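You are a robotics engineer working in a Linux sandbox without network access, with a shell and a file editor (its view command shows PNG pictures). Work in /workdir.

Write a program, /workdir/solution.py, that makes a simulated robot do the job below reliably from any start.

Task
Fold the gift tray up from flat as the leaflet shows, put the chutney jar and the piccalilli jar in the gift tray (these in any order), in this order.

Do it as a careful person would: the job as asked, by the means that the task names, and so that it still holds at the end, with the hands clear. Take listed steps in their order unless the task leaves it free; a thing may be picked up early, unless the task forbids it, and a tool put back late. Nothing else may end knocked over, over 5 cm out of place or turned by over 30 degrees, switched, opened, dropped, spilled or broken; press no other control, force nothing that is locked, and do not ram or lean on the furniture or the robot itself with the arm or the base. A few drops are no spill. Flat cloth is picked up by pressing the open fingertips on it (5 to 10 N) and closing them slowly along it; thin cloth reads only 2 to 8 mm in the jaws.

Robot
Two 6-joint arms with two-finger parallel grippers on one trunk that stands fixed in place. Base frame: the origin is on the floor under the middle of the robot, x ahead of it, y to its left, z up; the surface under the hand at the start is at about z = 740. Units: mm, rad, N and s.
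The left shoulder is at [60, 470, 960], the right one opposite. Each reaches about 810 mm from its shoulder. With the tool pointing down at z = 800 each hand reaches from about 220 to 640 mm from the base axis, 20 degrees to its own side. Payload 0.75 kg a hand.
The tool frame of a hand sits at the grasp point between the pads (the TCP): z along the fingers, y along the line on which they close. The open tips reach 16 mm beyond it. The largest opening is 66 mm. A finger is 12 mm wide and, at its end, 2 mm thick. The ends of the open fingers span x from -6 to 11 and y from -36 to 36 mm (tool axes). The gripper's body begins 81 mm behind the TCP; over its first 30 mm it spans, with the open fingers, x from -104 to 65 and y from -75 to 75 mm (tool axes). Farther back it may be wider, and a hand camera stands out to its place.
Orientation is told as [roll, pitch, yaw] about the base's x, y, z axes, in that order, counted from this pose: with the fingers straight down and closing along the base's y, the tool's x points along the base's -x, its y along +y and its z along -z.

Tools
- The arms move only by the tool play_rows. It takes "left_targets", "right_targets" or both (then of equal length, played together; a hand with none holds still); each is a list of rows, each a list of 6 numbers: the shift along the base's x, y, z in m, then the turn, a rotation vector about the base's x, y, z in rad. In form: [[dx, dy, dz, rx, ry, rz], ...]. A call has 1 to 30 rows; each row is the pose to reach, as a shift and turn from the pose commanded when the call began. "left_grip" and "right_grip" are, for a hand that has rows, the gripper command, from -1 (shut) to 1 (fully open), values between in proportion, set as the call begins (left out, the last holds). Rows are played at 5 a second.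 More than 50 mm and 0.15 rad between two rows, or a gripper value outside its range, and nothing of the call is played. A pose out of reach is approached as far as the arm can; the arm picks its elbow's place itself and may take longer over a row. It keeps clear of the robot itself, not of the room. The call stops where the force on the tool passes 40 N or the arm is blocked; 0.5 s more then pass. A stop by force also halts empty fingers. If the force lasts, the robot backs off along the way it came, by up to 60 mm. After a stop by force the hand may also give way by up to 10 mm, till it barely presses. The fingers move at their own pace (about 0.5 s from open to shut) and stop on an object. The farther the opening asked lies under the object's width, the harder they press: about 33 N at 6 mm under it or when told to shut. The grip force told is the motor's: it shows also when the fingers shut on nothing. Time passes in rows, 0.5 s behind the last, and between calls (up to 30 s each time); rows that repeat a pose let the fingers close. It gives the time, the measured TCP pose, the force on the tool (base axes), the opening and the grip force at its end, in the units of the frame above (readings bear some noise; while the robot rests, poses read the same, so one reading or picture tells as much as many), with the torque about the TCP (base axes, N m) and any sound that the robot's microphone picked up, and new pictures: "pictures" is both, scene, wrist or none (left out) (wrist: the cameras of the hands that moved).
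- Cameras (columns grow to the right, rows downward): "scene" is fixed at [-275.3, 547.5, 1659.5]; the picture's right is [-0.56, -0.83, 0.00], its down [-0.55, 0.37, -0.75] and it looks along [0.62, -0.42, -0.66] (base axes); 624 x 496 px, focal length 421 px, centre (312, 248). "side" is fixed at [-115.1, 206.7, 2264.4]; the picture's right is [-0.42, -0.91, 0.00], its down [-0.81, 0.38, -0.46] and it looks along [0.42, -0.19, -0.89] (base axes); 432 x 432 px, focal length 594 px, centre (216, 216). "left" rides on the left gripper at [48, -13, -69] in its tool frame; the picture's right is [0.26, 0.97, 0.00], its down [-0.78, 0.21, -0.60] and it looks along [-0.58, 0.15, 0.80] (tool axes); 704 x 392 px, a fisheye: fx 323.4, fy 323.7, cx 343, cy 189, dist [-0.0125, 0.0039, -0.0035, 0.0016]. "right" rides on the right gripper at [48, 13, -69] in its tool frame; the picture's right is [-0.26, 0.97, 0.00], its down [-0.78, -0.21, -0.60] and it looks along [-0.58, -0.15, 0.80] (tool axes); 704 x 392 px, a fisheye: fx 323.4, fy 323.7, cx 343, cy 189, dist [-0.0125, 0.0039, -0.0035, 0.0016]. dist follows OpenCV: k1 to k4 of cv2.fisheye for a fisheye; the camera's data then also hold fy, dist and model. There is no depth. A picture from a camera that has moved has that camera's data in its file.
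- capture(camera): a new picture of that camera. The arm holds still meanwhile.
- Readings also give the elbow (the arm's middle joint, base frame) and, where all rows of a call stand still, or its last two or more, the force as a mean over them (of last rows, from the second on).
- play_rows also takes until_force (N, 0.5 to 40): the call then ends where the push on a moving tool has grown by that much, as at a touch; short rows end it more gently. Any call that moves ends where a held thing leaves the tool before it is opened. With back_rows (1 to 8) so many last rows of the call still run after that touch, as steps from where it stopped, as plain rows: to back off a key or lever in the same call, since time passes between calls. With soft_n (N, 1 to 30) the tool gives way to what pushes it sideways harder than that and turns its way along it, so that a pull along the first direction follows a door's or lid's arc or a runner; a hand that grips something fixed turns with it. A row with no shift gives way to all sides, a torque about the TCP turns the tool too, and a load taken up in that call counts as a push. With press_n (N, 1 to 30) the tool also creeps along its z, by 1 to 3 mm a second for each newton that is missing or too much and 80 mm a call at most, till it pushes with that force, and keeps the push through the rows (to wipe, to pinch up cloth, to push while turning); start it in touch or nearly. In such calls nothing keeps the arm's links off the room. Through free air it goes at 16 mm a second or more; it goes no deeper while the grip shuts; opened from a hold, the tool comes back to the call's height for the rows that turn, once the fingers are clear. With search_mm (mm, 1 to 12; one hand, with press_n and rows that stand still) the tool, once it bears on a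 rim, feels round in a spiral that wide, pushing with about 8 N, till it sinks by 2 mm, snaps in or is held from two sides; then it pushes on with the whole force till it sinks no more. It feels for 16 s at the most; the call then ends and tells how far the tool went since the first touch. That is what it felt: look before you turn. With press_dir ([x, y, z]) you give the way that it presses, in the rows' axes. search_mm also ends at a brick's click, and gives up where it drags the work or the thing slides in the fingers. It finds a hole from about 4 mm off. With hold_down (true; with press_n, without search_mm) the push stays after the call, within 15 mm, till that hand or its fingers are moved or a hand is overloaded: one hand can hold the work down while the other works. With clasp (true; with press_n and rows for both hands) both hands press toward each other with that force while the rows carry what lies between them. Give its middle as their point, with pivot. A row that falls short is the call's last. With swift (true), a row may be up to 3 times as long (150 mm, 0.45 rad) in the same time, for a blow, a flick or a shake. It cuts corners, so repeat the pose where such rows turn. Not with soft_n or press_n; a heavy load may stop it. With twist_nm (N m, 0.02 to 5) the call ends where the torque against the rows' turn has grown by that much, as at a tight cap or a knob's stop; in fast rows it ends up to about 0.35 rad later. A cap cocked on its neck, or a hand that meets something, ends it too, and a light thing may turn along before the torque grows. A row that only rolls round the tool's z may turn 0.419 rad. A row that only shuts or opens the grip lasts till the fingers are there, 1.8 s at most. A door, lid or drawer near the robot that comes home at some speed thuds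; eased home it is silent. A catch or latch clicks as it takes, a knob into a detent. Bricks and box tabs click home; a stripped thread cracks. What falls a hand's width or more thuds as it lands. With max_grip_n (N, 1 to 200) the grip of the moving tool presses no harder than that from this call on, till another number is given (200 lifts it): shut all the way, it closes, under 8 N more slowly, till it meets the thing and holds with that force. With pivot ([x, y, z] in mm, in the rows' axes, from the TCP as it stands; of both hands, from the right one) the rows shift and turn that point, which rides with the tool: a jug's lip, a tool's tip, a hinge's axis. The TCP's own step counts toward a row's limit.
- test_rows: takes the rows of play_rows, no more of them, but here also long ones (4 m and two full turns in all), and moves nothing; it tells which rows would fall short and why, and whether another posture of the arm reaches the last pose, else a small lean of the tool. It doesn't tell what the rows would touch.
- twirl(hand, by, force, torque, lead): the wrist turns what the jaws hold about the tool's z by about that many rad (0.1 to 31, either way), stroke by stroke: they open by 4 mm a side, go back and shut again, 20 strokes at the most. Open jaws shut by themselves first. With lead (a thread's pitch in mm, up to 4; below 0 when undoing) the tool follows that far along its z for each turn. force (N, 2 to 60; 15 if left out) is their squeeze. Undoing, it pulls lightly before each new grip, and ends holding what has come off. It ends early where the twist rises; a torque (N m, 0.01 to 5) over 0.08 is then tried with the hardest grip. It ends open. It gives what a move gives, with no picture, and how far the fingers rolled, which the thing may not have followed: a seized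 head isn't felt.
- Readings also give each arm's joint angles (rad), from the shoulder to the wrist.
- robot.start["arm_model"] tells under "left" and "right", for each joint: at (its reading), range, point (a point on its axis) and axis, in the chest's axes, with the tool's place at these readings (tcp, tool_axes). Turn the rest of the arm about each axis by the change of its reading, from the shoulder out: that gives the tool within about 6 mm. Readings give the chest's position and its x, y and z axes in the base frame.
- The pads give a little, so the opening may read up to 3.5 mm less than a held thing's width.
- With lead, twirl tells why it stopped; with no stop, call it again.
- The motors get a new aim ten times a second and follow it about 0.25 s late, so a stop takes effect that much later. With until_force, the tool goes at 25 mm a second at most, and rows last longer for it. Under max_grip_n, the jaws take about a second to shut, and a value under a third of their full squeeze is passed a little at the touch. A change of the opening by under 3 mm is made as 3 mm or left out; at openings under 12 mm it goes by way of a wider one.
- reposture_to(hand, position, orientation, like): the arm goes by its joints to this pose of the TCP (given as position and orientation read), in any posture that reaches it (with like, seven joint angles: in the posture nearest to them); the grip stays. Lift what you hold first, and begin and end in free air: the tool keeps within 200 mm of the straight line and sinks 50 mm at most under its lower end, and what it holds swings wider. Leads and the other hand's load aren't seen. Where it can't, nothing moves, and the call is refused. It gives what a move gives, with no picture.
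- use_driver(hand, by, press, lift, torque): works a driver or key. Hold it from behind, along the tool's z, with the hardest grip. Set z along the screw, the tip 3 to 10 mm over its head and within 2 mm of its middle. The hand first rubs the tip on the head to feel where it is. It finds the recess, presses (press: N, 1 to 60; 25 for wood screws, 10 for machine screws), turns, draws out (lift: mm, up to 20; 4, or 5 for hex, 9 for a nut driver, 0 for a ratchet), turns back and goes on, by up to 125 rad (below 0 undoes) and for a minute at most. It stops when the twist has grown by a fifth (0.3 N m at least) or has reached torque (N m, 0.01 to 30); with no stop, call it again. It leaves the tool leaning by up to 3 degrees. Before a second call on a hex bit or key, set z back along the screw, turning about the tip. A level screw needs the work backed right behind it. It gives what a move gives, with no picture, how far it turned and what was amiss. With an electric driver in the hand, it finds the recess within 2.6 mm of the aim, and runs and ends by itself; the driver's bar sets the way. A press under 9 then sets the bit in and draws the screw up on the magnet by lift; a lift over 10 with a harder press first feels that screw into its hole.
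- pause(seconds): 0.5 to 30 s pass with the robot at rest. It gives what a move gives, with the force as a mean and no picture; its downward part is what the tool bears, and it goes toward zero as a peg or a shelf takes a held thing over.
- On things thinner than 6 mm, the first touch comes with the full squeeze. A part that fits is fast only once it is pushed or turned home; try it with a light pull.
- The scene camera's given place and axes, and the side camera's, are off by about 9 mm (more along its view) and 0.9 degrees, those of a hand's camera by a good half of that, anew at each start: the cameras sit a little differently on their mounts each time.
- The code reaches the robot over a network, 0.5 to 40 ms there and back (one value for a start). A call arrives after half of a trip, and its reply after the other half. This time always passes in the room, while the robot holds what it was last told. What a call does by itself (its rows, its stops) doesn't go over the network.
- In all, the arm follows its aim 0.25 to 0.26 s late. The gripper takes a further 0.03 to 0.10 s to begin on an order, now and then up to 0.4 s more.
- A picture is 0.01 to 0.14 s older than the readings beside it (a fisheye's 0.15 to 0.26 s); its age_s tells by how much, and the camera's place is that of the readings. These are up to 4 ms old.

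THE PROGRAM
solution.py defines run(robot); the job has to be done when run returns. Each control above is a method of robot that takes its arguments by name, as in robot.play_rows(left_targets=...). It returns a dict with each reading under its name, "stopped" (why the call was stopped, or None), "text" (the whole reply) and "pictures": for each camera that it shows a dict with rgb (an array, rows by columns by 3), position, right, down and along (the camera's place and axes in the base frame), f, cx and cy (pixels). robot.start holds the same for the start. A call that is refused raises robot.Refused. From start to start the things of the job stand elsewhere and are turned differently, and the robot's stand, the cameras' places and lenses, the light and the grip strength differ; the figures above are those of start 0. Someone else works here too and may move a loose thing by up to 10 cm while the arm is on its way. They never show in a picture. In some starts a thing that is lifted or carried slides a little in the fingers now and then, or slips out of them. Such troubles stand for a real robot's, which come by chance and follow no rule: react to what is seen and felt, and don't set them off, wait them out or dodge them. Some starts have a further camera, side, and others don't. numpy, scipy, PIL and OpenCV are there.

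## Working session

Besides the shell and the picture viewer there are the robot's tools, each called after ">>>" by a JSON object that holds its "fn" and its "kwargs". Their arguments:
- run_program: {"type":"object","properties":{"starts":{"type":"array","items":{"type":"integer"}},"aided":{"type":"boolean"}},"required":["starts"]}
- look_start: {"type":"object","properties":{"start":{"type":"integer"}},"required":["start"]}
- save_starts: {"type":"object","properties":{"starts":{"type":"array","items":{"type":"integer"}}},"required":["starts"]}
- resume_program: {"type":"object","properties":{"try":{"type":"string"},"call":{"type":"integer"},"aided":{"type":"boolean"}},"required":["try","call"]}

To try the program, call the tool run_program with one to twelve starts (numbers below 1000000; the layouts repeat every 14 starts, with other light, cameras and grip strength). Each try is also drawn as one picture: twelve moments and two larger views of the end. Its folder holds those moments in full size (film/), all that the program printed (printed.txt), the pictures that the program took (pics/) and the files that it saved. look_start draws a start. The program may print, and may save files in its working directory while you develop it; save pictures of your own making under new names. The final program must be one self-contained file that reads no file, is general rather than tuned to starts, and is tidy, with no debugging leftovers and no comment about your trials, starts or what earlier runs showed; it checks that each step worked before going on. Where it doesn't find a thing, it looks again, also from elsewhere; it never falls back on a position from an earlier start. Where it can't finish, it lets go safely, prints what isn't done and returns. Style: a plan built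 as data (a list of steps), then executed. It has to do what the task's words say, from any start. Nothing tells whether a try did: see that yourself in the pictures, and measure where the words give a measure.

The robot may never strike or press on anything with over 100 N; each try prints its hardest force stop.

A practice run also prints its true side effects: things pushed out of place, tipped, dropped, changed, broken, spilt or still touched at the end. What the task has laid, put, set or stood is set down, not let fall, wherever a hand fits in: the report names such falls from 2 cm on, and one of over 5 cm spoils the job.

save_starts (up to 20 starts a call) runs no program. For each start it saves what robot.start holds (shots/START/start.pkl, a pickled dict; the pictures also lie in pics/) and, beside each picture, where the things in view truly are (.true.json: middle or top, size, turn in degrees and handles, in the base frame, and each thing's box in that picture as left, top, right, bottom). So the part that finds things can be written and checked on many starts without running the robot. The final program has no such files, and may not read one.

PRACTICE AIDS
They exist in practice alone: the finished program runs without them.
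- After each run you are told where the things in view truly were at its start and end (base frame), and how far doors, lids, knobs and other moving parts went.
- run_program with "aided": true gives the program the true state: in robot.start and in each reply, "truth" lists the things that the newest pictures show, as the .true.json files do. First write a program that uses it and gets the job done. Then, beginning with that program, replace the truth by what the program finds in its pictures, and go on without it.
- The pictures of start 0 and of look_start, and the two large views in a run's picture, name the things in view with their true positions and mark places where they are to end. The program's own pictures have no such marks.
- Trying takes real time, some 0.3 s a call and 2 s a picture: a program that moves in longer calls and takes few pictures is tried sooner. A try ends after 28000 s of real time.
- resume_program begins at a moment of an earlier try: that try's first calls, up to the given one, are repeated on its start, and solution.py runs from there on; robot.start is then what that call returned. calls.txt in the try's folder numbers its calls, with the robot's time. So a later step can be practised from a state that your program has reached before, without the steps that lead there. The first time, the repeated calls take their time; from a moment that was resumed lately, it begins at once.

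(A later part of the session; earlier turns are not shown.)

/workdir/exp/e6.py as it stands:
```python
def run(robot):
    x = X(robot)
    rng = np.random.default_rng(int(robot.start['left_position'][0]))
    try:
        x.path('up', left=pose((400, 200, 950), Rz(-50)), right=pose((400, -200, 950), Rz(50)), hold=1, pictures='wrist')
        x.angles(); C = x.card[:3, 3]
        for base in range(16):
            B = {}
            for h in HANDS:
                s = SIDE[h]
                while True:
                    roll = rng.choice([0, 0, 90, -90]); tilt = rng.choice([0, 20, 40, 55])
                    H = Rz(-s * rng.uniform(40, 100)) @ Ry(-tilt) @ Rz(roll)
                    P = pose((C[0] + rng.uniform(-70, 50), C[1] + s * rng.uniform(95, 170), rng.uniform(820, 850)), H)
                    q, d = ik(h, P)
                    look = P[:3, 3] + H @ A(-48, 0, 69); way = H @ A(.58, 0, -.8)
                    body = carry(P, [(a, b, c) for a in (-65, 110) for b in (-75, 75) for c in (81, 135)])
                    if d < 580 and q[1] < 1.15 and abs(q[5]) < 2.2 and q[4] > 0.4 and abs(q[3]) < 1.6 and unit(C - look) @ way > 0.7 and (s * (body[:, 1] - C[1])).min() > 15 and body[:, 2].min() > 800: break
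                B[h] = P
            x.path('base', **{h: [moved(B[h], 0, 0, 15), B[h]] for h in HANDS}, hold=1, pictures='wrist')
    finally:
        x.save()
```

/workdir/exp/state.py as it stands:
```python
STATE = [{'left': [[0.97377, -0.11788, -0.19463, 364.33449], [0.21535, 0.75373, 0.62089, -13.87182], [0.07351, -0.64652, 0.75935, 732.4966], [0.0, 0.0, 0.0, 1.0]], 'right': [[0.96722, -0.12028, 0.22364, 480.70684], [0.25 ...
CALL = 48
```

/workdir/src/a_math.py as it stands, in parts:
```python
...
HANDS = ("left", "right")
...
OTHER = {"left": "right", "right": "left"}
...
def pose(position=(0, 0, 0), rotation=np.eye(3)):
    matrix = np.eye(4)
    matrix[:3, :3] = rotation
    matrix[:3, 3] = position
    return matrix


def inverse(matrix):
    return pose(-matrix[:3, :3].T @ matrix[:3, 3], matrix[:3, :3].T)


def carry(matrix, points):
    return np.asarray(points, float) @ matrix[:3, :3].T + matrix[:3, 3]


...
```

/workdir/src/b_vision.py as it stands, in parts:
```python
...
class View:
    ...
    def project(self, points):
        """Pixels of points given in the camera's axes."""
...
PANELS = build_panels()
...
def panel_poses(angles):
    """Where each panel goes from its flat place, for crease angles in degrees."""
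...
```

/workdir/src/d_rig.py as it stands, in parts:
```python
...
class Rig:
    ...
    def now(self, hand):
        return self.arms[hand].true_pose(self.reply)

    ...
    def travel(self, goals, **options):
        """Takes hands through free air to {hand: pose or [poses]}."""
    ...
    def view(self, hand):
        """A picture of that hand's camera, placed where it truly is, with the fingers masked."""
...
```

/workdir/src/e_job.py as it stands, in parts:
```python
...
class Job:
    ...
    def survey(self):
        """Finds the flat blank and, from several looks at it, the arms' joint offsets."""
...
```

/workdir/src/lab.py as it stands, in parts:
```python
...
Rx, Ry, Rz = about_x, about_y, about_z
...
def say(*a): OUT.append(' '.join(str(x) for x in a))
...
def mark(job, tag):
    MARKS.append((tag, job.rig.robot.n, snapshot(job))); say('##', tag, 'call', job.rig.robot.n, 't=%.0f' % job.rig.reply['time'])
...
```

```bash
cd /workdir; cat src/b_vision.py
```

```text
# ----------------------------------------------------------------------------
# Pictures
# ----------------------------------------------------------------------------


class View:
    """A picture with its lens, and its pose as the robot gives it."""

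    def __init__(self, picture):
        self.rgb = np.asarray(picture["rgb"]).astype(np.float32)
        self.red = self.rgb[..., 0]
        self.pale = (self.rgb[..., 1] + 1) / (self.red + 2)  # low on the red card
        self.focal = vec(picture["f"], picture.get("fy", picture["f"]))
        self.centre = vec(picture["cx"], picture["cy"])
        self.dist = picture["dist"] if picture.get("model") == "fisheye" else None
        axes = np.array([picture[k] for k in ("right", "down", "along")], float).T
        self.pose = pose(picture["position"], Rotation.from_matrix(axes).as_matrix())
        self.usable = np.ones(self.red.shape, np.uint8)

    def _bent(self, angle):
        k, a = self.dist, angle * angle
        return angle * (1 + a * (k[0] + a * (k[1] + a * (k[2] + a * k[3]))))

    def project(self, points):
        """Pixels of points given in the camera's axes."""
        if self.dist is None:
            depth = np.maximum(points[..., 2:], 1.0)
            return self.centre + self.focal * points[..., :2] / depth
        radius = np.hypot(points[..., 0], points[..., 1]) + 1e-9
        angle = np.minimum(np.arctan2(radius, points[..., 2]), 1.5)
        return self.centre + self.focal * points[..., :2] * (self._bent(angle) / radius)[..., None]

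    def rays(self, pixels):
        """Unit directions, in the camera's axes, of pixels."""
        flat = (np.asarray(pixels, float) - self.centre) / self.focal
        if self.dist is None:
            return unit(np.concatenate([flat, np.ones_like(flat[..., :1])], -1))
        radius = np.linalg.norm(flat, axis=-1, keepdims=True) + 1e-9
        angle = radius.copy()
        for _ in range(4):
            angle += radius - self._bent(angle)
        return np.concatenate([flat / radius * np.sin(angle), np.cos(angle)], -1)

    @staticmethod
    def sample(image, pixels, order=1):
        return map_coordinates(image, [pixels[..., 1], pixels[..., 0]], order=order, cval=0)

    def cover(self, points, margin):
        """Marks the convex body with these corners (camera's axes) as hiding the scene."""
        steps = np.linspace(0, 1, 5)[:, None, None, None]
        dense = (points[:, None] * steps + points[None] * (1 - steps)).reshape(-1, 3)
        dense = dense[dense[:, 2] > 5]
        if len(dense) > 2:
            hull = cv2.convexHull(np.clip(self.project(dense), -3000, 3000).astype(np.int32))
            cv2.fillConvexPoly(self.usable, hull, 0)
            cv2.polylines(self.usable, [hull], True, 0, 2 * margin)


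def find_steps(view, image, pixels, normals, reach, accept):
    """Looks along each normal for the best step up in `image`.

    accept(inner, outer) gets the pixels on both sides of each candidate.
    Returns the places of the steps, and which of them were found.
    """
    offsets = np.arange(-reach - 3, reach + 3.01, 0.5)
    line = pixels[:, None] + normals[:, None] * offsets[None, :, None]
    values = view.sample(image, line)
    rise = values[:, 8:-4] - values[:, 4:-8]
    rise = rise * accept(line[:, 2:-10], line[:, 10:-2])
    best = np.argmax(rise * (1 - 0.4 * np.abs(offsets[6:-6]) / reach), axis=1)
    rows = np.arange(len(pixels))
    window = values[rows[:, None], best[:, None] + np.arange(3, 10)]
    slope = np.maximum(np.diff(window, axis=1), 0) ** 2 + 1e-12
    place = offsets[best + 6] + slope @ np.linspace(-1.25, 1.25, 6) / slope.sum(1)
    return pixels + normals * place[:, None], rise[rows, best] > 0


def fit_edges(predict, values, prior, spread, found, normals, scale):
    """Robust least squares: moves the predicted pixels onto the found edges."""
    values = values.copy()
    for _ in range(4):
        here = predict(values)
        miss = ((here - found) * normals).sum(1)
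        slopes = np.stack([((predict(values + 1e-3 * step) - here) * normals).sum(1) * 1e3
                           for step in np.diag(spread)], 1)
        weight = 1 / (1 + (miss / scale) ** 2) / (2 * scale) ** 2
        normal = slopes.T @ (slopes * weight[:, None]) + np.eye(len(values))
        values -= spread * np.linalg.solve(normal, slopes.T @ (miss * weight) + (values - prior) / spread)
    miss = ((predict(values) - found) * normals).sum(1)
    return values, miss, np.linalg.inv(normal) * np.outer(spread, spread)


# ----------------------------------------------------------------------------
# The gripper, in the hand frame. A finger's y counts from its pad outward.
# ----------------------------------------------------------------------------

TIP_NEAR, TIP_FAR = vec(-7.9, 0, -16), vec(1.8, 0, -16)
FINGER_EDGES = [(vec(-7.9, 1.95, -16), vec(-17.6, 22.4, 31.7), 12),
                (TIP_NEAR, TIP_FAR, 6),
                (TIP_FAR, vec(19, 4.7, 31.7), 12)]
FINGER_BLADE = np.array([TIP_NEAR, TIP_FAR, (-7.9, 2, -16), (1.8, 2, -16),
                         (-19, 5, 38), (-19, 25, 38), (27, 7, 55), (27, 28, 55)], float)
FINGER_HEEL = np.array([(x, y, z) for y in (5.5, 28)
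                        for x, z in ((-19, 34), (-29, 42), (-31, 50), (-26, 58), (27, 58))], float)


def on_finger(points, side, opening):
    return (points + vec(0, opening / 2, 0)) * vec(1, side, 1)


def calibrate_mount(view, mount, opening):
    """The pose of a hand camera in the hand frame, from its view of the open fingers."""
    points, along, inside = [], [], []
    for side in (1, -1):
        for start, end, count in FINGER_EDGES:
            for share in np.linspace(0.15, 0.8, count):
                points.append(on_finger(start + share * (end - start), side, opening))
                along.append(unit(end - start) * vec(1, side, 1))
                inside.append(on_finger(vec(-1, 5, 5), side, opening))
    points, along, inside = np.array(points), np.array(along), np.array(inside)

    def seen(values, what):
        return view.project(carry(inverse(mount @ nudge(values)), what))

    def dark_to_bright(inner, outer):
        low, high = view.sample(view.red, inner), view.sample(view.red, outer)
        return (low < 110) & (high > low + 45)

    values, spread = np.zeros(6), vec(7, 7, 7, 0.006, 0.006, 0.006)
    for reach in (45, 30, 16, 8, 4, 3):
        pixels = seen(values, points)
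        normals = unit(seen(values, points + along) - pixels)[:, ::-1] * vec(1, -1)
        normals *= np.sign(((pixels - seen(values, inside)) * normals).sum(1))[:, None]
        found, good = find_steps(view, view.red, pixels, normals, reach, dark_to_bright)
        if good.sum() < 30:
            return None
        values, miss, _ = fit_edges(lambda v: seen(v, points[good]), values, np.zeros(6), spread,
                                    found[good], normals[good], max(0.3, reach / 6))
    return mount @ nudge(values) if (np.abs(miss) < 0.7).sum() >= 50 else None


# ----------------------------------------------------------------------------
# The card. Its frame: origin on the table under the middle of the floor, x
# along the long walls, z up. A panel is named by its kind and by the signs of
# the end (x) and the side (y) where it lies.
# ----------------------------------------------------------------------------

CARD = 2.0
WALL_HINGE, WALL_EDGE, EAR_HINGE = 56.0, 108.0, 83.4
END_HINGE, TOP_HINGE, FLAP_HINGE, FLAP_EDGE = 85.7, 137.8, 142.5, 193.1


def build_panels():
    """name: (parent, point on the crease, its axis, outline when flat)."""
    def across(*half):
        return list(half) + [(x, -y) for x, y in reversed(half)]

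    panels = {"floor": (None, None, None, np.array(across((-END_HINGE, WALL_HINGE), (END_HINGE, WALL_HINGE))))}
    for s in (1, -1):
        wall = [(-EAR_HINGE, WALL_HINGE), (-EAR_HINGE, WALL_EDGE), (EAR_HINGE, WALL_EDGE), (EAR_HINGE, WALL_HINGE)]
        panels["wall", s] = ("floor", vec(0, s * WALL_HINGE, 1), vec(s, 0, 0), np.array(wall) * (1, s))
    for e in (1, -1):
        axis = vec(0, -e, 0)
        ear = [(EAR_HINGE, 58.7), (EAR_HINGE, 106.5), (110.4, 104.8), (135.3, 90.7), (135.3, 62), (132, 58.7)]
        for s in (1, -1):
            panels["ear", e, s] = (("wall", s), vec(e * EAR_HINGE, 0, 1), axis, np.array(ear) * (e, s))
        parent = "floor"
        for kind, near, far in (("end", (END_HINGE, 57.1), (TOP_HINGE, 57.1)),
                                ("top", (TOP_HINGE, 53.9), (FLAP_HINGE, 53.7)),
                                ("flap", (FLAP_HINGE, 53.7), (FLAP_EDGE, 50.9))):
            panels[kind, e] = (parent, vec(e * near[0], 0, 1), axis, np.array(across(near, far)) * (e, 1))
            parent = (kind, e)
    return panels


PANELS = build_panels()
NAMES = list(PANELS)
CREASES = NAMES[1:]
FLAT = dict.fromkeys(CREASES, 0.0)
SLOTS = [np.array([(79.7, 18.3), (79.7, 41.4), (82.9, 41.4), (82.9, 18.3)]) * (e, s)
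         for e in (1, -1) for s in (1, -1)]


def outline_sides(outline):
    """Start, end and outward normal of each side of a convex outline."""
    ends = np.roll(outline, -1, 0)
    normals = unit(ends - outline)[:, ::-1] * (1, -1)
    return outline, ends, normals * np.sign(((outline - outline.mean(0)) * normals).sum(1))[:, None]


def build_edge_points():
    """Points along all edges: panel, place when flat, outward normal, whether on a slot."""
    rows = []
    shapes = [(i, PANELS[name][3], 1) for i, name in enumerate(NAMES)] + [(0, slot, -1) for slot in SLOTS]
    for index, outline, sign in shapes:
        for start, end, normal in zip(*outline_sides(outline)):
            count = int(np.linalg.norm(end - start) / 5.5)
            for share in (np.arange(count) + 1) / (count + 1):
                x, y = start + share * (end - start)
                if not (abs(x) > FLAP_EDGE - 0.1 and 17 < abs(y) < 43):  # not on the tabs
                    rows.append((index, x, y, 1, *(sign * normal), 0, sign < 0))
    rows = np.array(rows, float)
    return rows[:, 0].astype(int), rows[:, 1:4], rows[:, 4:7], rows[:, 7] > 0


EDGE_PANEL, EDGE_POINT, EDGE_NORMAL, EDGE_IN_SLOT = build_edge_points()
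PANEL_SIDES = [outline_sides(PANELS[name][3]) for name in NAMES]


def panel_poses(angles):
    """Where each panel goes from its flat place, for crease angles in degrees."""
    poses = {"floor": np.eye(4)}
    for name in CREASES:
        parent, point, axis, _ = PANELS[name]
        rotation = turn(axis * np.radians(angles[name]))
        poses[name] = poses[parent] @ pose(point - rotation @ point, rotation)
    return poses


def ray_hits(poses, rays):
    """Distance along each ray (from the origin) to each panel; inf where it misses."""
    depths = np.full((len(rays), len(NAMES)), np.inf)
    for index, (starts, _, normals) in enumerate(PANEL_SIDES):
        back = inverse(poses[index])
        origin, way = back[:3, 3], rays @ back[:3, :3].T
        depth = (1 - origin[2]) / (way[:, 2] + 1e-12)
        spot = origin[:2] + way[:, :2] * depth[:, None]
        inside = (spot @ normals.T < (starts * normals).sum(1) + 0.01).all(1) & (depth > 0)
        depths[inside, index] = depth[inside]
    return depths


class Fit:
    """The card as matched to one picture: its pose and crease angles, and how well they match."""

    def __init__(self, view, card, angles, free, place_spread, reaches):
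        """free: {crease: spread in degrees}; place_spread: 3 in mm, 3 in degrees (card axes)."""
        self.view, self.first, self.given, self.free = view, card, dict(angles), list(free)
        prior = np.concatenate([np.zeros(6), [angles[name] for name in free]])
        spread = np.concatenate([place_spread[:3], np.radians(place_spread[3:]), list(free.values())])
        values, covariance = prior.copy(), np.diag(spread ** 2)
        self.count, self.share = 0, 0.0
        for reach in reaches:
            panels, points, pixels, normals = self._outline(values, reach)
            found, good = find_steps(view, view.pale, pixels, normals, reach, self._card_to_ground)
            if good.sum() < 12:
                self.count, self.share = 0, 0.0
                break
            values, miss, covariance = fit_edges(
                lambda v: view.project(self._placed(self._poses(v), panels[good], points[good])),
                values, prior, spread, found[good], normals[good], max(0.4, reach / 5))
            self.count = int((np.abs(miss) < 1.2).sum())
            self.share = self.count / len(pixels)
            self.shown = pixels, found[good][np.abs(miss) < 1.2]
        self.card, self.angles = self._state(values)
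        self.covariance = covariance[:6, :6]
        self.place_doubt = float(np.sqrt(np.trace(covariance[:3, :3])))
        self.doubt = dict(zip(self.free, np.sqrt(np.diag(covariance)[6:])))

    def _state(self, values):
        return self.first @ nudge(values), {**self.given, **dict(zip(self.free, values[6:]))}

    def _poses(self, values):
        card, angles = self._state(values)
        return inverse(self.view.pose) @ card @ np.array(list(panel_poses(angles).values()))

    @staticmethod
    def _placed(poses, panels, points):
        return np.einsum("nij,nj->ni", poses[panels, :3, :3], points) + poses[panels, :3, 3]

    def _card_to_ground(self, inner, outer):
        view = self.view
        return ((view.sample(view.pale, inner) < 0.46) & (view.sample(view.pale, outer) > 0.55)
                & (view.sample(view.red, inner) > 45) & (view.sample(view.red, outer) > 75)
                & (view.sample(view.usable, outer, 0) > 0))

    def _outline(self, values, reach):
        """The edge points that should show against the ground, with their pixels and normals."""
        view, poses, panels = self.view, self._poses(values), EDGE_PANEL
        middle = self._placed(poses, panels, EDGE_POINT)
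        facing = -np.sign((poses[panels, :3, 2] * middle).sum(1))
        points = EDGE_POINT + facing[:, None] * vec(0, 0, 0.45 * CARD)
        placed = self._placed(poses, panels, points)
        pixels = view.project(placed)
        along = view.project(self._placed(poses, panels, points + np.cross(EDGE_NORMAL, (0, 0, 1)))) - pixels
        outward = view.project(self._placed(poses, panels, points + EDGE_NORMAL)) - pixels
        normals = unit(along)[:, ::-1] * (1, -1)
        width = (outward * normals).sum(1)
        normals *= np.sign(width)[:, None]
        beyond = ray_hits(poses, view.rays(view.project(middle) + 2.5 * normals))
        beyond[EDGE_IN_SLOT, 0] = np.inf
        within = ray_hits(poses, view.rays(view.project(middle) - 2.0 * normals))
        keep = np.isinf(beyond).all(1) & np.isfinite(within).any(1) & (placed[:, 2] > 10)
        keep &= ~EDGE_IN_SLOT | ((np.abs(width) > 0.9) & (reach <= 6))
        for shift in (-3, 3):
            probe = pixels + shift * normals
            keep &= (view.sample(view.usable, probe, 0) > 0) & (view.sample(view.red, probe) > 45)
        return panels[keep], points[keep], pixels[keep], normals[keep]



def on_table(x, y, degrees):
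    return pose((x, y, TABLE), about_z(degrees))


def laid_flat(card):
    return on_table(card[0, 3], card[1, 3], heading(card))


def search_blank(views):
    """Where the flat blank best matches the red seen on the table: its pose and the match (0 to 1)."""
    cell, corner = 5.0, vec(-100, -600)
    grid = np.stack(np.meshgrid(np.arange(220), np.arange(240)), -1) * cell + corner
    grid = np.concatenate([grid, np.full_like(grid[..., :1], TABLE)], -1)
    votes = np.zeros(grid.shape[:2], np.float32)
    for view in views:
        placed = carry(inverse(view.pose), grid)
        pixels = view.project(placed)
        known = (view.sample(view.usable, pixels, 0) > 0) & (view.sample(view.red, pixels) > 70)
        known &= placed[..., 2] > 0.3 * np.linalg.norm(placed, axis=-1)
        votes += known * np.where(view.sample(view.pale, pixels) < 0.46, 1, -1)
    votes = np.clip(votes, -1, 1)
    best = (0.0, None)
    for degrees in range(0, 180, 3):
        shape = np.zeros((101, 101), np.uint8)
        for _, _, _, outline in PANELS.values():
            cv2.fillConvexPoly(shape, np.rint(outline @ about_z(degrees)[:2, :2].T / cell + 50).astype(np.int32), 1)
        rim = cv2.dilate(shape, np.ones((17, 17))) - shape
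        template = (shape / shape.sum() - rim / rim.sum()).astype(np.float32) / 2
        _, match, _, spot = cv2.minMaxLoc(cv2.matchTemplate(votes, template, cv2.TM_CCORR))
        if match > best[0]:
            best = (match, on_table(*((vec(*spot) + 50) * cell + corner), degrees))
    return best[1], best[0]
```

```bash
cd /workdir; cat src/e_job.py src/lab.py exp/e9.py tools/mk.sh tools/st.py tools/mont.py tools/dv.py
```

```text
# ----------------------------------------------------------------------------
# The job's state, and looking
# ----------------------------------------------------------------------------


def fingertip_at(point, rotation, side=0, opening=0.0):
    """The hand pose that has one fingertip (side 1 or -1), or the middle of both, at a point."""
    return pose(np.asarray(point, float) - rotation @ vec(-3, side * opening / 2, -16), rotation)


def overview(hand, y=0.0):
    return pose((400, y + 200 * SIDE[hand], 950), about_z(-50 * SIDE[hand]))


class Job:
    def __init__(self, robot):
        self.rig = Rig(robot)
        self.card = None
        self.angles = dict(FLAT)

    def survey(self):
        """Finds the flat blank and, from several looks at it, the arms' joint offsets."""
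        rig = self.rig
        rig.travel({hand: overview(hand) for hand in HANDS}, grip=dict.fromkeys(HANDS, OPEN), pictures="wrist")
        card, match = search_blank([rig.view(hand) for hand in HANDS])
        if match < 0.45:
            raise Trouble("the flat tray is not in sight")
        x, y = np.clip(card[:2, 3], (380, -50), (420, 50))
        sightings = []
        for stance in (None, (-10, 130, 850, -60, 15, 0), (0, 110, 835, -85, 40, 0), (-40, 115, 835, -90, 45, 90)):
            if stance:
                dx, dy, z, yaw, tilt, roll = stance
                rig.travel({hand: pose((x + dx, y + dy * s, z), about_z(yaw * s) @ about_y(-tilt) @ about_z(roll * s))
                            for hand, s in SIDE.items()}, pictures="wrist")
            for hand in HANDS:
                fit = Fit(rig.view(hand), card, FLAT, {}, vec(25, 25, 15, 4, 4, 6), (40, 25, 15, 8, 5, 3, 2))
                if fit.count >= 50 and fit.share > 0.7:
                    sightings.append((hand, joints_for(hand, read_pose(rig.reply, hand)),
                                      inverse(rig.now(hand)) @ fit.card, fit.covariance))
            offsets, card = solve_offsets(sightings, card)
            for hand in HANDS:
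                rig.arms[hand].offsets = offsets[hand]
        self.card = card
        self.sightings = sightings

    def look(self, hand, free=(), shift=6.0):
        """Matches the card to that hand's picture; keeps its place and the free creases' angles."""
        fit = Fit(self.rig.view(hand), self.card, self.angles, dict(free), vec(shift, shift, 1, 0.4, 0.4, shift / 2),
                  (30, 18, 10, 5, 3, 2) if shift > 3 else (12, 6, 3, 2))
        if fit.count >= 25 and fit.share > 0.6:
            self.card, self.angles = laid_flat(fit.card), fit.angles
        return fit

# ---- development harness (not part of the final program) ----
import pickle, base64, traceback, time as _time
np.set_printoptions(precision=1, suppress=True, linewidth=220)
Rx, Ry, Rz = about_x, about_y, about_z
LOG, MARKS, OUT = [], [], []
def say(*a): OUT.append(' '.join(str(x) for x in a))
class Spy:
    def __init__(s, robot, n): s.robot, s.n, s.start, s.Refused, s.job, s.T = robot, n, robot.start, robot.Refused, None, {}
    def __getattr__(s, name):
        f = getattr(s.robot, name)
        def call(**kw):
            r = f(**kw); s.n += 1
            if r.get('truth'): s.T = {t['name'].replace('gift tray ', ''): t for t in r['truth']}
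            keep = {k: v for k, v in r.items() if k != 'pictures'}
            keep['pictures'] = {c: {**p, 'rgb': cv2.imencode('.png', np.asarray(p['rgb']))[1]} for c, p in (r.get('pictures') or {}).items()}
            LOG.append(dict(n=s.n, name=name, kw=kw, r=keep, state=snapshot(s.job), line=len(OUT)))
            return r
        return call
def snapshot(job):
    return pickle.dumps(({k: v for k, v in job.__dict__.items() if k not in ('rig', 'sightings')}, {h: a.__dict__ for h, a in job.rig.arms.items()},
                         {k: v for k, v in job.rig.reply.items() if k not in ('pictures', 'truth', 'arm_model')}))
def mark(job, tag):
    MARKS.append((tag, job.rig.robot.n, snapshot(job))); say('##', tag, 'call', job.rig.robot.n, 't=%.0f' % job.rig.reply['time'])
def begin(robot):
    R = globals().get('RESUME')
    spy = Spy(robot, R[1] if R else 0); job = Job(spy); spy.job = job
    if R:
        a, b, c = pickle.loads(base64.b64decode(R[2])); job.__dict__.update(a); job.rig.reply = c
        for h in HANDS: job.rig.arms[h].__dict__.update(b[h])
    return job
SHORT = {'front wall': 'W-', 'back wall': 'W+', 'left front ear': 'e--', 'left back ear': 'e-+', 'right front ear': 'e+-', 'right back ear': 'e++',
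         'left outer wall': 'E-', 'right outer wall': 'E+', 'left wall top': 'T-', 'right wall top': 'T+', 'left inner wall': 'F-', 'right inner wall': 'F+'}
def truth(job, tag='', cam=None):
    spy = job.rig.robot
    if cam: spy.capture(camera=cam)
    T = spy.T; g = T.get('gift tray', {})
    say('   T', spy.n, tag, g.get('centre'), g.get('yaw'), g.get('tilt'), ' '.join('%s=%.0f' % (k, T[n]['now']) for n, k in SHORT.items() if n in T and abs(T[n]['now']) > .5))
    return {k: T[n]['now'] for n, k in SHORT.items() if n in T}
def tell(job, tag, hand, frame=None, side=0):
    rig = job.rig; F = inverse(job.card if frame is None else frame); t = vec(-3, side * rig.opening(hand) / 2, -16)
    say('  ', rig.robot.n, tag, hand[0], 'tip', carry(F @ rig.now(hand), t), 'aim', carry(F @ rig.aim(hand), t), 'F', F[:3, :3] @ rig.reply[hand + '_contact_force'], 'w', rig.opening(hand),
        rig.reply['stopped'] or '', ' '.join(l for l in rig.reply['text'].split('\n') if 'sound' in l or 'click' in l or 'hear' in l))
def run(robot):
    job = begin(robot)
    try: experiment(job)
    except Exception: say(traceback.format_exc()); print(traceback.format_exc()[-300:])
    finally:
        pickle.dump((LOG, MARKS), open('log.pkl', 'wb')); open('out.txt', 'w').write('\n'.join(OUT) + '\n')
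def experiment(job):
    rig = job.rig
    job.survey(); mark(job, 'survey')
    rig.travel({h: pose((390, 150 * s, 900), Rz(-70 * s) @ Ry(-20)) for h, s in SIDE.items()})
    is_wall = abs(wrap(heading(job.card), 180)) < 45
    far = abs(wrap(heading(job.card) + 24, 180)) < 5
    edge = 108 if is_wall else 193.1
    for hand in (('right', 'left') if is_wall else ('right',)):
        s, other = SIDE[hand], OTHER[hand]
        k = min((0, 90, 180, 270), key=lambda k: abs(wrap(heading(job.card) + k - 90 * s)))
        F = job.card @ pose((0, 0, 0), Rz(k))
        hx = (-90 if far and hand == 'right' else -20) if is_wall else 40
        hold = lambda z, dx=0: F @ fingertip_at((hx + dx + min(z - 4, 0) * 0.5, 0, z), Ry(-30))
        T = lambda x, z, th: F @ fingertip_at((edge + x, 0, z), Ry(th) @ Rz(-90 * s), s, 66)
        rig.travel({hand: T(10, 70, 30), other: hold(60)}, grip={other: 40, hand: 66})
        for th in (15, 30, 42, 58):
            rig.travel({hand: [T(4, 30, th), T(4, 10, th)], other: [hold(30), hold(14)]}, pictures='wrist')
            f = job.look(hand, shift=8); F = job.card @ pose((0, 0, 0), Rz(k)); say('== tilt', th, hand, hx, job.card[:2, 3])
            P = lambda h, sd: carry(inverse(F) @ rig.now(h), vec(-3, sd * 33, -16))
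            rig.move({other: [hold(4), hold(-5)], hand: [T(4, 4, th), T(4, -0.5, th)]}, pace=4, rest=0); line = 'down %s %s' % (P(hand, s)[::2] - (edge, 0), P(other, 0)[::2] - (hx, 0))
            rig.move({other: [hold(-5, 30)]}, pace=5, rest=0, pictures='wrist'); line += ' drag %s %s' % (P(hand, s)[::2] - (edge, 0), P(other, 0)[::2] - (hx, 0)); truth(job)
            x0 = P(hand, s)[0] - edge
            rig.move({hand: [T(x0 - 12, 6, th), T(x0 - 18, 20, th)]}, pace=15, rest=1, pictures='wrist'); line += ' lift %s %s' % (P(hand, s)[::2] - (edge, 0), P(other, 0)[::2] - (hx, 0))
            say(line); t = truth(job)
            rig.move({hand: [T(20, 30, th)], other: [hold(0, 5), hold(30)]}, pace=12, pictures='wrist')
            if max(t.values()) > 2:
                t = truth(job, 'released')
                if max(t.values()) > 2 and th > 15 or max(t.values()) > 4: break
        rig.move({other: [hold(70)], hand: [T(12, 70, 40)]})
        rig.travel({h: pose((390, 150 * s_, 900), Rz(-70 * s_) @ Ry(-20)) for h, s_ in SIDE.items()}, grip={other: 66}, pictures='wrist'); job.look(hand)
#!/bin/bash
# usage: mk.sh [exp/state.py] exp/eN.py   (development build)
cd /workdir; cat src/[a-k]_*.py src/lab.py "$@" > solution.py; python3 -m py_compile solution.py && echo built
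# usage: st.py RUNDIR_PREFIX TAG  -> exp/state.py
import pickle,sys,glob,base64
d=glob.glob('/workdir/runs/%s*'%sys.argv[1]); assert len(d)==1,d; d=d[0]
L,M=pickle.load(open(d+'/log.pkl','rb')); m=[m for m in M if m[0]==sys.argv[2]][-1]
open('/workdir/exp/state.py','w').write('\nRESUME = %r\n'%((m[0],m[1],base64.b64encode(m[2]).decode()),)); print(d.replace('/workdir/',''),'call',m[1])
import sys
from PIL import Image, ImageDraw
# usage: mont.py out cols scale [crop=l,t,r,b] files...
out,cols,sc=sys.argv[1],int(sys.argv[2]),float(sys.argv[3]); fs=sys.argv[4:]; crop=None
if fs[0].startswith('crop='): crop=tuple(map(int,fs.pop(0)[5:].split(',')))
ims=[Image.open(f).convert('RGB') for f in fs]
if crop: ims=[i.crop(crop) for i in ims]
ims=[i.resize((int(i.width*sc),int(i.height*sc)),Image.LANCZOS) for i in ims]
w=max(i.width for i in ims);h=max(i.height for i in ims)
M=Image.new('RGB',(w*cols,h*((len(ims)+cols-1)//cols)))
for k,i in enumerate(ims):
    ImageDraw.Draw(i).text((3,3),fs[k].split('/')[-1],fill=(0,255,255)); M.paste(i,((k%cols)*w,(k//cols)*h))
M.save(out)
import json,pickle,glob,sys,time
for f in ('a_math','b_vision'): exec(open(f'/workdir/src/{f}.py').read())
np.set_printoptions(precision=2,suppress=True,linewidth=200)
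FLAT={n:0.0 for n in CREASES}
def loadpic(f):
    d=json.load(open(f.replace('.png','.json'))); d['rgb']=cv2.imread(f)[:,:,::-1].copy(); return d
def draw(view,card,angles,fit=None,sc=1):
    im=view.rgb.astype(np.uint8).copy(); im[view.usable==0,2]+=50
    im=cv2.resize(im,None,fx=sc,fy=sc,interpolation=cv2.INTER_CUBIC)
    for n,P in panel_poses(angles).items():
        o=PANELS[n][3]; o2=np.roll(o,-1,0); pts=np.concatenate([a+(b-a)*np.linspace(0,1,10)[:,None] for a,b in zip(o,o2)])
        uv=view.project(carry(inverse(view.pose)@card@P,np.c_[pts,np.ones(len(pts))]))
        cv2.polylines(im,[np.clip(((uv+.5)*sc-.5)*8,-1e5,1e5).astype(np.int32)],True,(0,255,255),1,cv2.LINE_AA,3)
    if fit is not None and hasattr(fit,'shown'):
        for p in fit.shown[1]: cv2.circle(im,tuple(((p+.5)*sc).astype(int)),2,(0,255,0),-1)
    return im
def sheet(ims,cols,f='/workdir/view/a.png'):
    h=max(i.shape[0] for i in ims);w=max(i.shape[1] for i in ims)
    M=np.zeros((h*((len(ims)+cols-1)//cols),w*cols,3),np.uint8)
    for k,i in enumerate(ims): M[(k//cols)*h:(k//cols)*h+i.shape[0],(k%cols)*w:(k%cols)*w+i.shape[1]]=i
    cv2.imwrite(f,M[:,:,::-1])
def maskfingers(v,mount,w):
    for s in(1,-1):
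        for part in(FINGER_BLADE,FINGER_HEEL): v.cover(carry(inverse(mount),on_finger(part,s,w)),3)
```

View /workdir/start0/pics/000_scene.png

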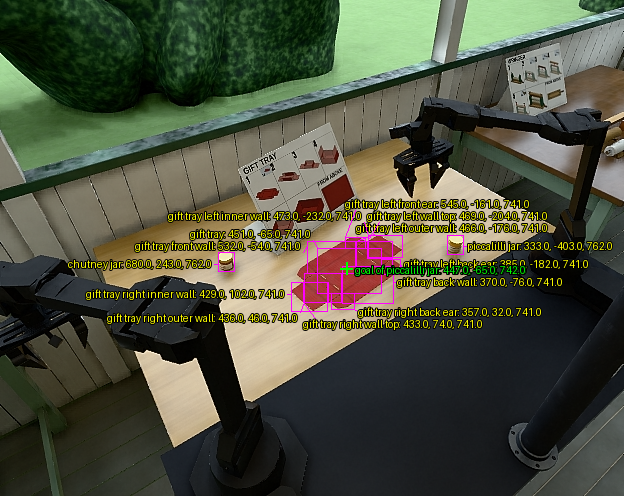

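```bash
cd /workdir; ls runs | tail -20; ls view; cat shots/0/pics/*scene.true.json | head -120
```

```text
005_start2
006_start2
007_start11
008_start11
009_start11
010_start0
010_start11
010_start3
010_start6
011_start0
011_start11
011_start5
012_start11
012_start3
012_start4
013_start11
013_start3
014_start11
014_start3
014_start6
a.png
b.png
cal.pkl
scenes0.png
scenes1.png
{"time_s": 0.0, "things": [{"name": "gift tray", "centre": [451.0, -65.0, 741.0], "size": [171.0, 112.0, 2.0], "yaw": 98.0, "tilt": 0, "foot_top_z": [740.0, 742.0], "box": [317, 248, 381, 293]}, {"name": "chutney jar", "centre": [680.0, 243.0, 762.0], "size": [43.0, 43.0, 45.0], "yaw": 179.0, "tilt": 0, "foot_top_z": [740.0, 785.0], "box": [218, 252, 234, 271]}, {"name": "gift tray inside", "top": [447.0, -65.0, 742.0], "size": [132.0, 86.0], "yaw": 98.0}, {"name": "piccalilli jar", "centre": [333.0, -403.0, 762.0], "size": [43.0, 43.0, 45.0], "yaw": -117.0, "tilt": 0, "foot_top_z": [740.0, 785.0], "box": [447, 235, 463, 254]}, {"name": "gift tray left back ear", "centre": [385.0, -182.0, 741.0], "handles": [[392.0, -201.0, 741.0]], "moves": "turns", "axis": [-0.99, -0.13, 0.0], "pivot": [380.0, -158.0, 741.0], "now": 0.0, "shut_open": [90.0, 0.0], "box": [381, 259, 400, 274]}, {"name": "gift tray back wall", "centre": [370.0, -76.0, 741.0], "moves": "turns", "axis": [-0.13, 0.99, 0.0], "pivot": [396.0, -72.0, 741.0], "now": -0.0, "shut_open": [90.0, 0.0], "box": [342, 266, 393, 303]}, {"name": "gift tray left outer wall", "centre": [466.0, -176.0, 741.0], "moves": "turns", "axis": [-0.99, -0.13, 0.0], "pivot": [462.0, -150.0, 741.0], "now": 0.0, "shut_open": [90.0, 0.0], "box": [356, 241, 392, 266]}, {"name": "gift tray left wall top", "centre": [469.0, -204.0, 741.0], "moves": "turns", "axis": [-0.99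, -0.13, 0.0], "pivot": [469.0, -201.0, 741.0], "now": -0.0, "shut_open": [90.0, 0.0], "box": [367, 241, 392, 258]}, {"name": "gift tray left inner wall", "centre": [473.0, -232.0, 741.0], "handles": [[475.0, -249.0, 741.0]], "moves": "turns", "axis": [-0.99, -0.13, 0.0], "pivot": [470.0, -206.0, 741.0], "now": -0.0, "shut_open": [90.0, 0.0], "box": [368, 235, 402, 257]}, {"name": "gift tray right back ear", "centre": [357.0, 32.0, 741.0], "handles": [[359.0, 51.0, 741.0]], "moves": "turns", "axis": [0.99, 0.13, 0.0], "pivot": [358.0, 7.0, 741.0], "now": -0.0, "shut_open": [90.0, 0.0], "box": [331, 293, 354, 309]}, {"name": "gift tray left front ear", "centre": [545.0, -161.0, 741.0], "handles": [[544.0, -181.0, 741.0]], "moves": "turns", "axis": [-0.99, -0.13, 0.0], "pivot": [544.0, -137.0, 741.0], "now": -0.0, "shut_open": [90.0, 0.0], "box": [345, 237, 365, 248]}, {"name": "gift tray front wall", "centre": [532.0, -54.0, 741.0], "moves": "turns", "axis": [0.13, -0.99, 0.0], "pivot": [507.0, -58.0, 741.0], "now": -0.0, "shut_open": [90.0, 0.0], "box": [307, 241, 355, 273]}, {"name": "gift tray right outer wall", "centre": [436.0, 46.0, 741.0], "moves": "turns", "axis": [0.99, 0.13, 0.0], "pivot": [440.0, 20.0, 741.0], "now": 0.0, "shut_open": [90.0, 0.0], "box": [304, 273, 341, 302]}, {"name": "gift tray right wall top", "centre": [433.0, 74.0, 741.0], "moves": "turns", "axis": [0.99, 0.13, 0.0], "pivot": [433.0, 72.0, 741.0], "now": -0.0, "shut_open": [90.0, 0.0], "box": [303, 282, 328, 302]}, {"name": "gift tray right inner wall", "centre": [429.0, 102.0, 741.0], "handles": [[427.0, 120.0, 741.0]], "moves": "turns", "axis": [0.99, 0.13, 0.0], "pivot": [432.0, 77.0, 741.0], "now": -0.0, "shut_open": [90.0, 0.0], "box": [291, 282, 327, 311]}]}
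```

```bash
cd /workdir; ls pics shots/0/pics runs/014_start3 runs/014_start3/pics | head -80; cat shots/0/pics/*scene.true.json | python3 -c "
import json,sys
for t in json.load(sys.stdin)['things']: print(t['name'], t.get('shut_open'), t.get('handles'))"; python3 tools/mont.py view/a.png 1 5 crop=235,115,375,255 shots/0/pics/000_scene.png
```

```text
pics:

runs/014_start3:
calls.txt
film
film.png
log.pkl
out.txt
pics
printed.txt
solution.py

runs/014_start3/pics:
000_left.json
000_left.png
000_right.json
000_right.png
000_scene.json
000_scene.png
000_side.json
000_side.png
001_left.json
001_left.png
001_right.json
001_right.png
002_left.json
002_left.png
002_right.json
002_right.png
003_left.json
003_left.png
003_right.json
003_right.png
005_left.json
005_left.png
005_right.json
005_right.png
009_left.json
009_left.png
009_right.json
009_right.png
012_left.json
012_left.png
013_right.json
013_right.png
014_left.json
014_left.png
014_right.json
014_right.png
016_left.json
016_left.png
016_right.json
016_right.png
018_left.json
018_left.png
020_right.json
020_right.png
021_left.json
021_left.png
021_right.json
021_right.png
022_left.json
022_left.png
022_right.json
022_right.png
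025_left.json
025_left.png
026_right.json
026_right.png
027_left.json
027_left.png
027_right.json
027_right.png
029_left.json
029_left.png
029_right.json
029_right.png
031_left.json
031_left.png
033_right.json
gift tray None None
chutney jar None None
gift tray inside None None
piccalilli jar None None
gift tray left back ear [90.0, 0.0] [[392.0, -201.0, 741.0]]
gift tray back wall [90.0, 0.0] None
gift tray left outer wall [90.0, 0.0] None
gift tray left wall top [90.0, 0.0] None
gift tray left inner wall [90.0, 0.0] [[475.0, -249.0, 741.0]]
gift tray right back ear [90.0, 0.0] [[359.0, 51.0, 741.0]]
gift tray left front ear [90.0, 0.0] [[544.0, -181.0, 741.0]]
gift tray front wall [90.0, 0.0] None
gift tray right outer wall [90.0, 0.0] None
gift tray right wall top [90.0, 0.0] None
gift tray right inner wall [90.0, 0.0] [[427.0, 120.0, 741.0]]
```

View /workdir/view/a.png

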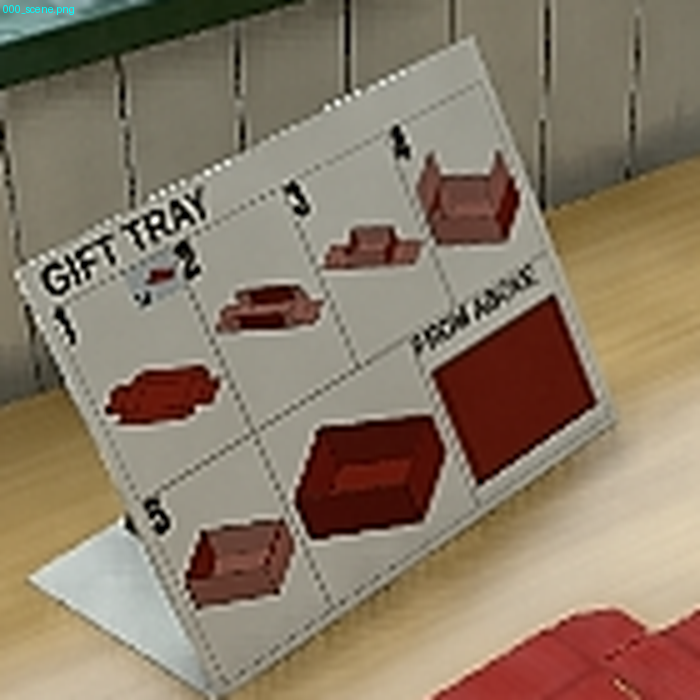

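```bash
cd /workdir
cat > tools/ld.py <<'EOF'
import pickle,glob,sys,json,time
for f in sorted(glob.glob('/workdir/src/[a-k]_*.py')): exec(open(f).read())
np.set_printoptions(precision=1,suppress=True,linewidth=200)
def loadlog(prefix):
    d=glob.glob('/workdir/runs/%s'%prefix); assert len(d)==1,d
    return pickle.load(open(d[0]+'/log.pkl','rb'))[0]
class FakeRobot:
    Refused=Exception
    def __init__(s,r): s.start=r
def jobat(L,n):
    """the job as it stood after call n (arms' calibration from the next entry)"""
    i=[e['n'] for e in L].index(n); e=L[i]; r=dict(e['r'])
    r['pictures']={c:{**p,'rgb':cv2.imdecode(p['rgb'],1)} for c,p in r['pictures'].items()}
    j=i
    while 'left_position' not in L[j]['r']: j-=1
    r={**L[j]['r'],**r}
    a,b,c=pickle.loads(e['state']); job=Job(FakeRobot(r)); job.__dict__.update(a)
    for h in HANDS: job.rig.arms[h].__dict__.update(b[h])
    return job
def wire(view,im,P,pts,col=(0,255,255),sc=1):
    for a,b in pts:
        q=carry(inverse(view.pose)@P,np.array(a)+(np.array(b,float)-a)*np.linspace(0,1,8)[:,None])
        if (q[:,2]>1).all(): cv2.polylines(im,[np.clip(((view.project(q)+.5)*sc-.5)*8,-1e5,1e5).astype(np.int32)],False,col,1,cv2.LINE_AA,3)
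def boxedges(lo,hi):
    c=[(x,y,z) for x in(lo[0],hi[0]) for y in(lo[1],hi[1]) for z in(lo[2],hi[2])]
    return [(a,b) for a in c for b in c if a<b and sum(u!=v for u,v in zip(a,b))==1]
def pic(view,sc=1,gamma=1):
    im=(255*(view.rgb/255)**gamma).astype(np.uint8)
    return cv2.resize(im,None,fx=sc,fy=sc,interpolation=cv2.INTER_CUBIC)
def drawcard(view,card,angles,fit=None,sc=1,im=None):
    im=pic(view,sc) if im is None else im
    for n,P in panel_poses(angles).items():
        o=np.c_[PANELS[n][3],np.ones(len(PANELS[n][3]))]; wire(view,im,card@P,list(zip(o,np.roll(o,-1,0))),sc=sc)
    if fit is not None and hasattr(fit,'shown'):
        for p in fit.shown[1]: cv2.circle(im,tuple(((p+.5)*sc).astype(int)),2,(0,255,0),-1)
    return im
def sheet(ims,cols,f='/workdir/view/a.png'):
    h=max(i.shape[0] for i in ims);w=max(i.shape[1] for i in ims)
    M=np.zeros((h*((len(ims)+cols-1)//cols),w*cols,3),np.uint8)
    for k,i in enumerate(ims): M[(k//cols)*h:(k//cols)*h+i.shape[0],(k%cols)*w:(k%cols)*w+i.shape[1]]=i
    cv2.imwrite(f,M[:,:,::-1])
EOF
cat > /tmp/g.py <<'EOF'
exec(open('/workdir/tools/ld.py').read())
L=loadlog('014_start11')
for e in L[:22]: print(e['n'],e['name'],list(e['r']['pictures']),e['r'].get('left_gripper_width'),e['r'].get('right_gripper_width'))
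print(L[8]['r'].keys())
EOF
python3 /tmp/g.py; ls runs/014_start11/film; cat runs/014_start11/out.txt | head -30
```

```text
1 play_rows ['right', 'left'] 65.9 65.9
2 play_rows ['right', 'left'] 65.9 65.9
3 play_rows ['right', 'left'] 65.9 65.9
4 play_rows ['right', 'left'] 65.9 65.9
5 play_rows [] 65.9 65.9
6 play_rows [] 40.0 65.9
7 play_rows ['right', 'left'] 40.0 65.9
8 play_rows [] 39.6 65.9
9 play_rows ['left'] 39.8 65.9
10 play_rows ['right'] 39.9 65.9
11 play_rows ['right', 'left'] 40.0 65.9
12 play_rows ['right', 'left'] 40.0 65.9
13 play_rows [] 39.8 65.8
14 play_rows ['left'] 39.6 65.9
15 play_rows ['right'] 39.9 65.9
16 play_rows ['right', 'left'] 40.0 65.9
17 play_rows ['right', 'left'] 40.0 65.9
18 play_rows [] 39.5 65.7
19 play_rows ['left'] 39.6 65.8
20 play_rows ['right'] 40.0 65.9
21 play_rows ['right', 'left'] 40.0 65.9
22 play_rows ['right', 'left'] 40.0 65.9
dict_keys(['stopped', 'text', 'time', 'left_position', 'left_orientation', 'left_contact_force', 'left_ft_torque', 'left_gripper_width', 'left_grasp_force', 'left_joint angles', 'left_elbow', 'right_position', 'right_orientation', 'right_contact_force', 'right_ft_torque', 'right_gripper_width', 'right_grasp_force', 'right_joint angles', 'right_elbow', "left joints allow a turn about the tool's z of", 'chest position', 'chest axes', 'truth', 'pictures'])
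00_0s.png
01_12s.png
02_20s.png
03_32s.png
04_37s.png
05_48s.png
06_54s.png
07_67s.png
08_74s.png
09_85s.png
10_91s.png
11_101s.png
## survey call 4 t=12
== tilt 15 right -20 [400.9 -30. ]
   T 9  [411.0, -39.0, 741.0] 15.0 0 
down [5.1 1.7] [2.4 5.7] drag [9.6 1.6] [26.8  6. ] lift [-5.3 16.9] [27.4  6.3]
   T 10  [411.0, -40.0, 741.0] 15.0 0 W-=1
== tilt 30 right -20 [397.9 -23.7]
   T 14  [409.0, -35.0, 741.0] 13.0 0 
down [4.4 2.1] [2.4 5.7] drag [12.2  2.3] [23.9  6.2] lift [-5.9 14.6] [25.2  5.9]
   T 15  [409.0, -36.0, 741.0] 13.0 0 
== tilt 42 right -20 [396.2 -19.9]
   T 19  [407.0, -32.0, 741.0] 11.0 0 
down [7.3 2.6] [0.2 5.6] drag [12.4  2.6] [23.9  5.9] lift [-6.3 18.1] [25.1  6. ]
   T 20  [407.0, -33.0, 741.0] 11.0 0 
== tilt 58 right -20 [393.2 -17.6]
   T 24  [398.0, -22.0, 741.0] 11.0 0 
down [4.5 2.9] [0.9 5.7] drag [4.6 2.9] [25.3  6. ] lift [ 3.6 11.9] [25.5  5.9]
   T 25  [399.0, -22.0, 741.0] 12.0 0 W-=10
   T 26 released [387.0, -8.0, 741.0] 12.0 0 
== tilt 15 left -20 [387.6  -7.4]
   T 32  [398.0, 0.0, 741.0] 15.0 0 
down [4.7 1.1] [0.3 5.6] drag [4.5 1.1] [10.2  5.9] lift [-12.  18.] [12.4  5.7]
   T 33  [399.0, 0.0, 741.0] 15.0 0 
== tilt 30 left -20 [388.9  -8.6]
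   T 37  [401.0, -2.0, 741.0] 17.0 0 
down [3.1 1.6] [0.5 5.6] drag [3.8 1.6] [10.7  5.8] lift [-14.   17.3] [12.2  6. ]
   T 38  [401.0, -1.0, 741.0] 17.0 0 
== tilt 42 left -20 [389.7  -8.7]
   T 42  [401.0, 0.0, 741.0] 18.0 0 
down [5.5 2. ] [0.5 5.8] drag [5.6 1.7] [9.2 5.7] lift [-10.1  16.1] [12.2  5.8]
   T 43  [401.0, 2.0, 741.0] 19.0 0 e-+=1
```

```bash
cd /workdir; cat > /tmp/g.py <<'EOF'
exec(open('/workdir/tools/ld.py').read())
L=loadlog('014_start11')
BOX=[((-20,-75,81),(20,75,111)),((-25,-35,111),(25,35,200)),((55,-22,75),(108,22,130)),((-66,-31,55),(-30,31,95))]
ims=[]
for n,h in ((4,'left'),(3,'left'),(7,'left'),(22,'left')):
    job=jobat(L,n); v=job.rig.view(h); im=pic(v,1.5,0.5); o=OTHER[h]
    for lo,hi in BOX: wire(v,im,job.rig.now(o),boxedges(lo,hi),sc=1.5)
    ims.append(im[:420,100:900])
sheet(ims,2)
EOF
python3 /tmp/g.py
```

```text
(no output)
```

View /workdir/view/a.png

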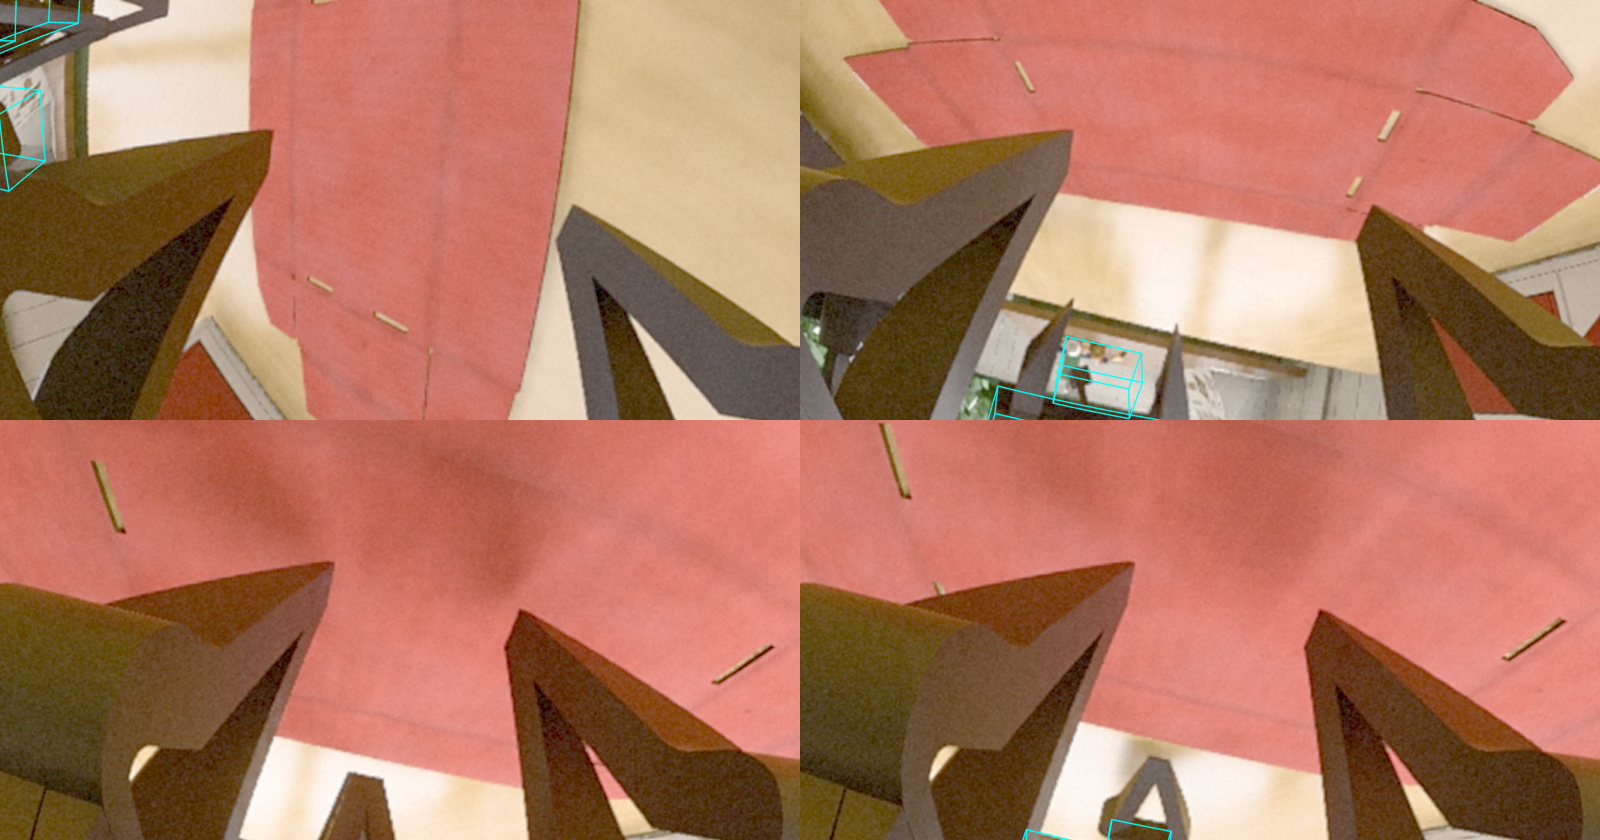

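```bash
cd /workdir; cat > exp/e10.py <<'EOF'
def experiment(job):
    rig = job.rig
    job.survey(); mark(job, 'survey')
    L = pose((380, 110, 960), Rz(-90) @ Ry(-58))
    for yaw, w in ((0, 66), (0, 0), (90, 0), (90, 66), (135, 30)):
        rig.travel({'left': L, 'right': pose((380, -110, 850), Rz(yaw))}, grip={'right': w}, rest=3, pictures='wrist'); say(rig.robot.n, yaw, w)
    for w in (66, 0):
        rig.travel({'left': pose((380, 110, 900)), 'right': pose((380, -110, 900))}, grip={'right': w, 'left': w}, rest=3)
        r = rig.robot.test_rows(right_targets=[[0, d / 1000, 0, 0, 0, 0] for d in range(10, 200, 10)]); say(r['text'][:900])
EOF
tools/mk.sh exp/e10.py
```

```text
built
```

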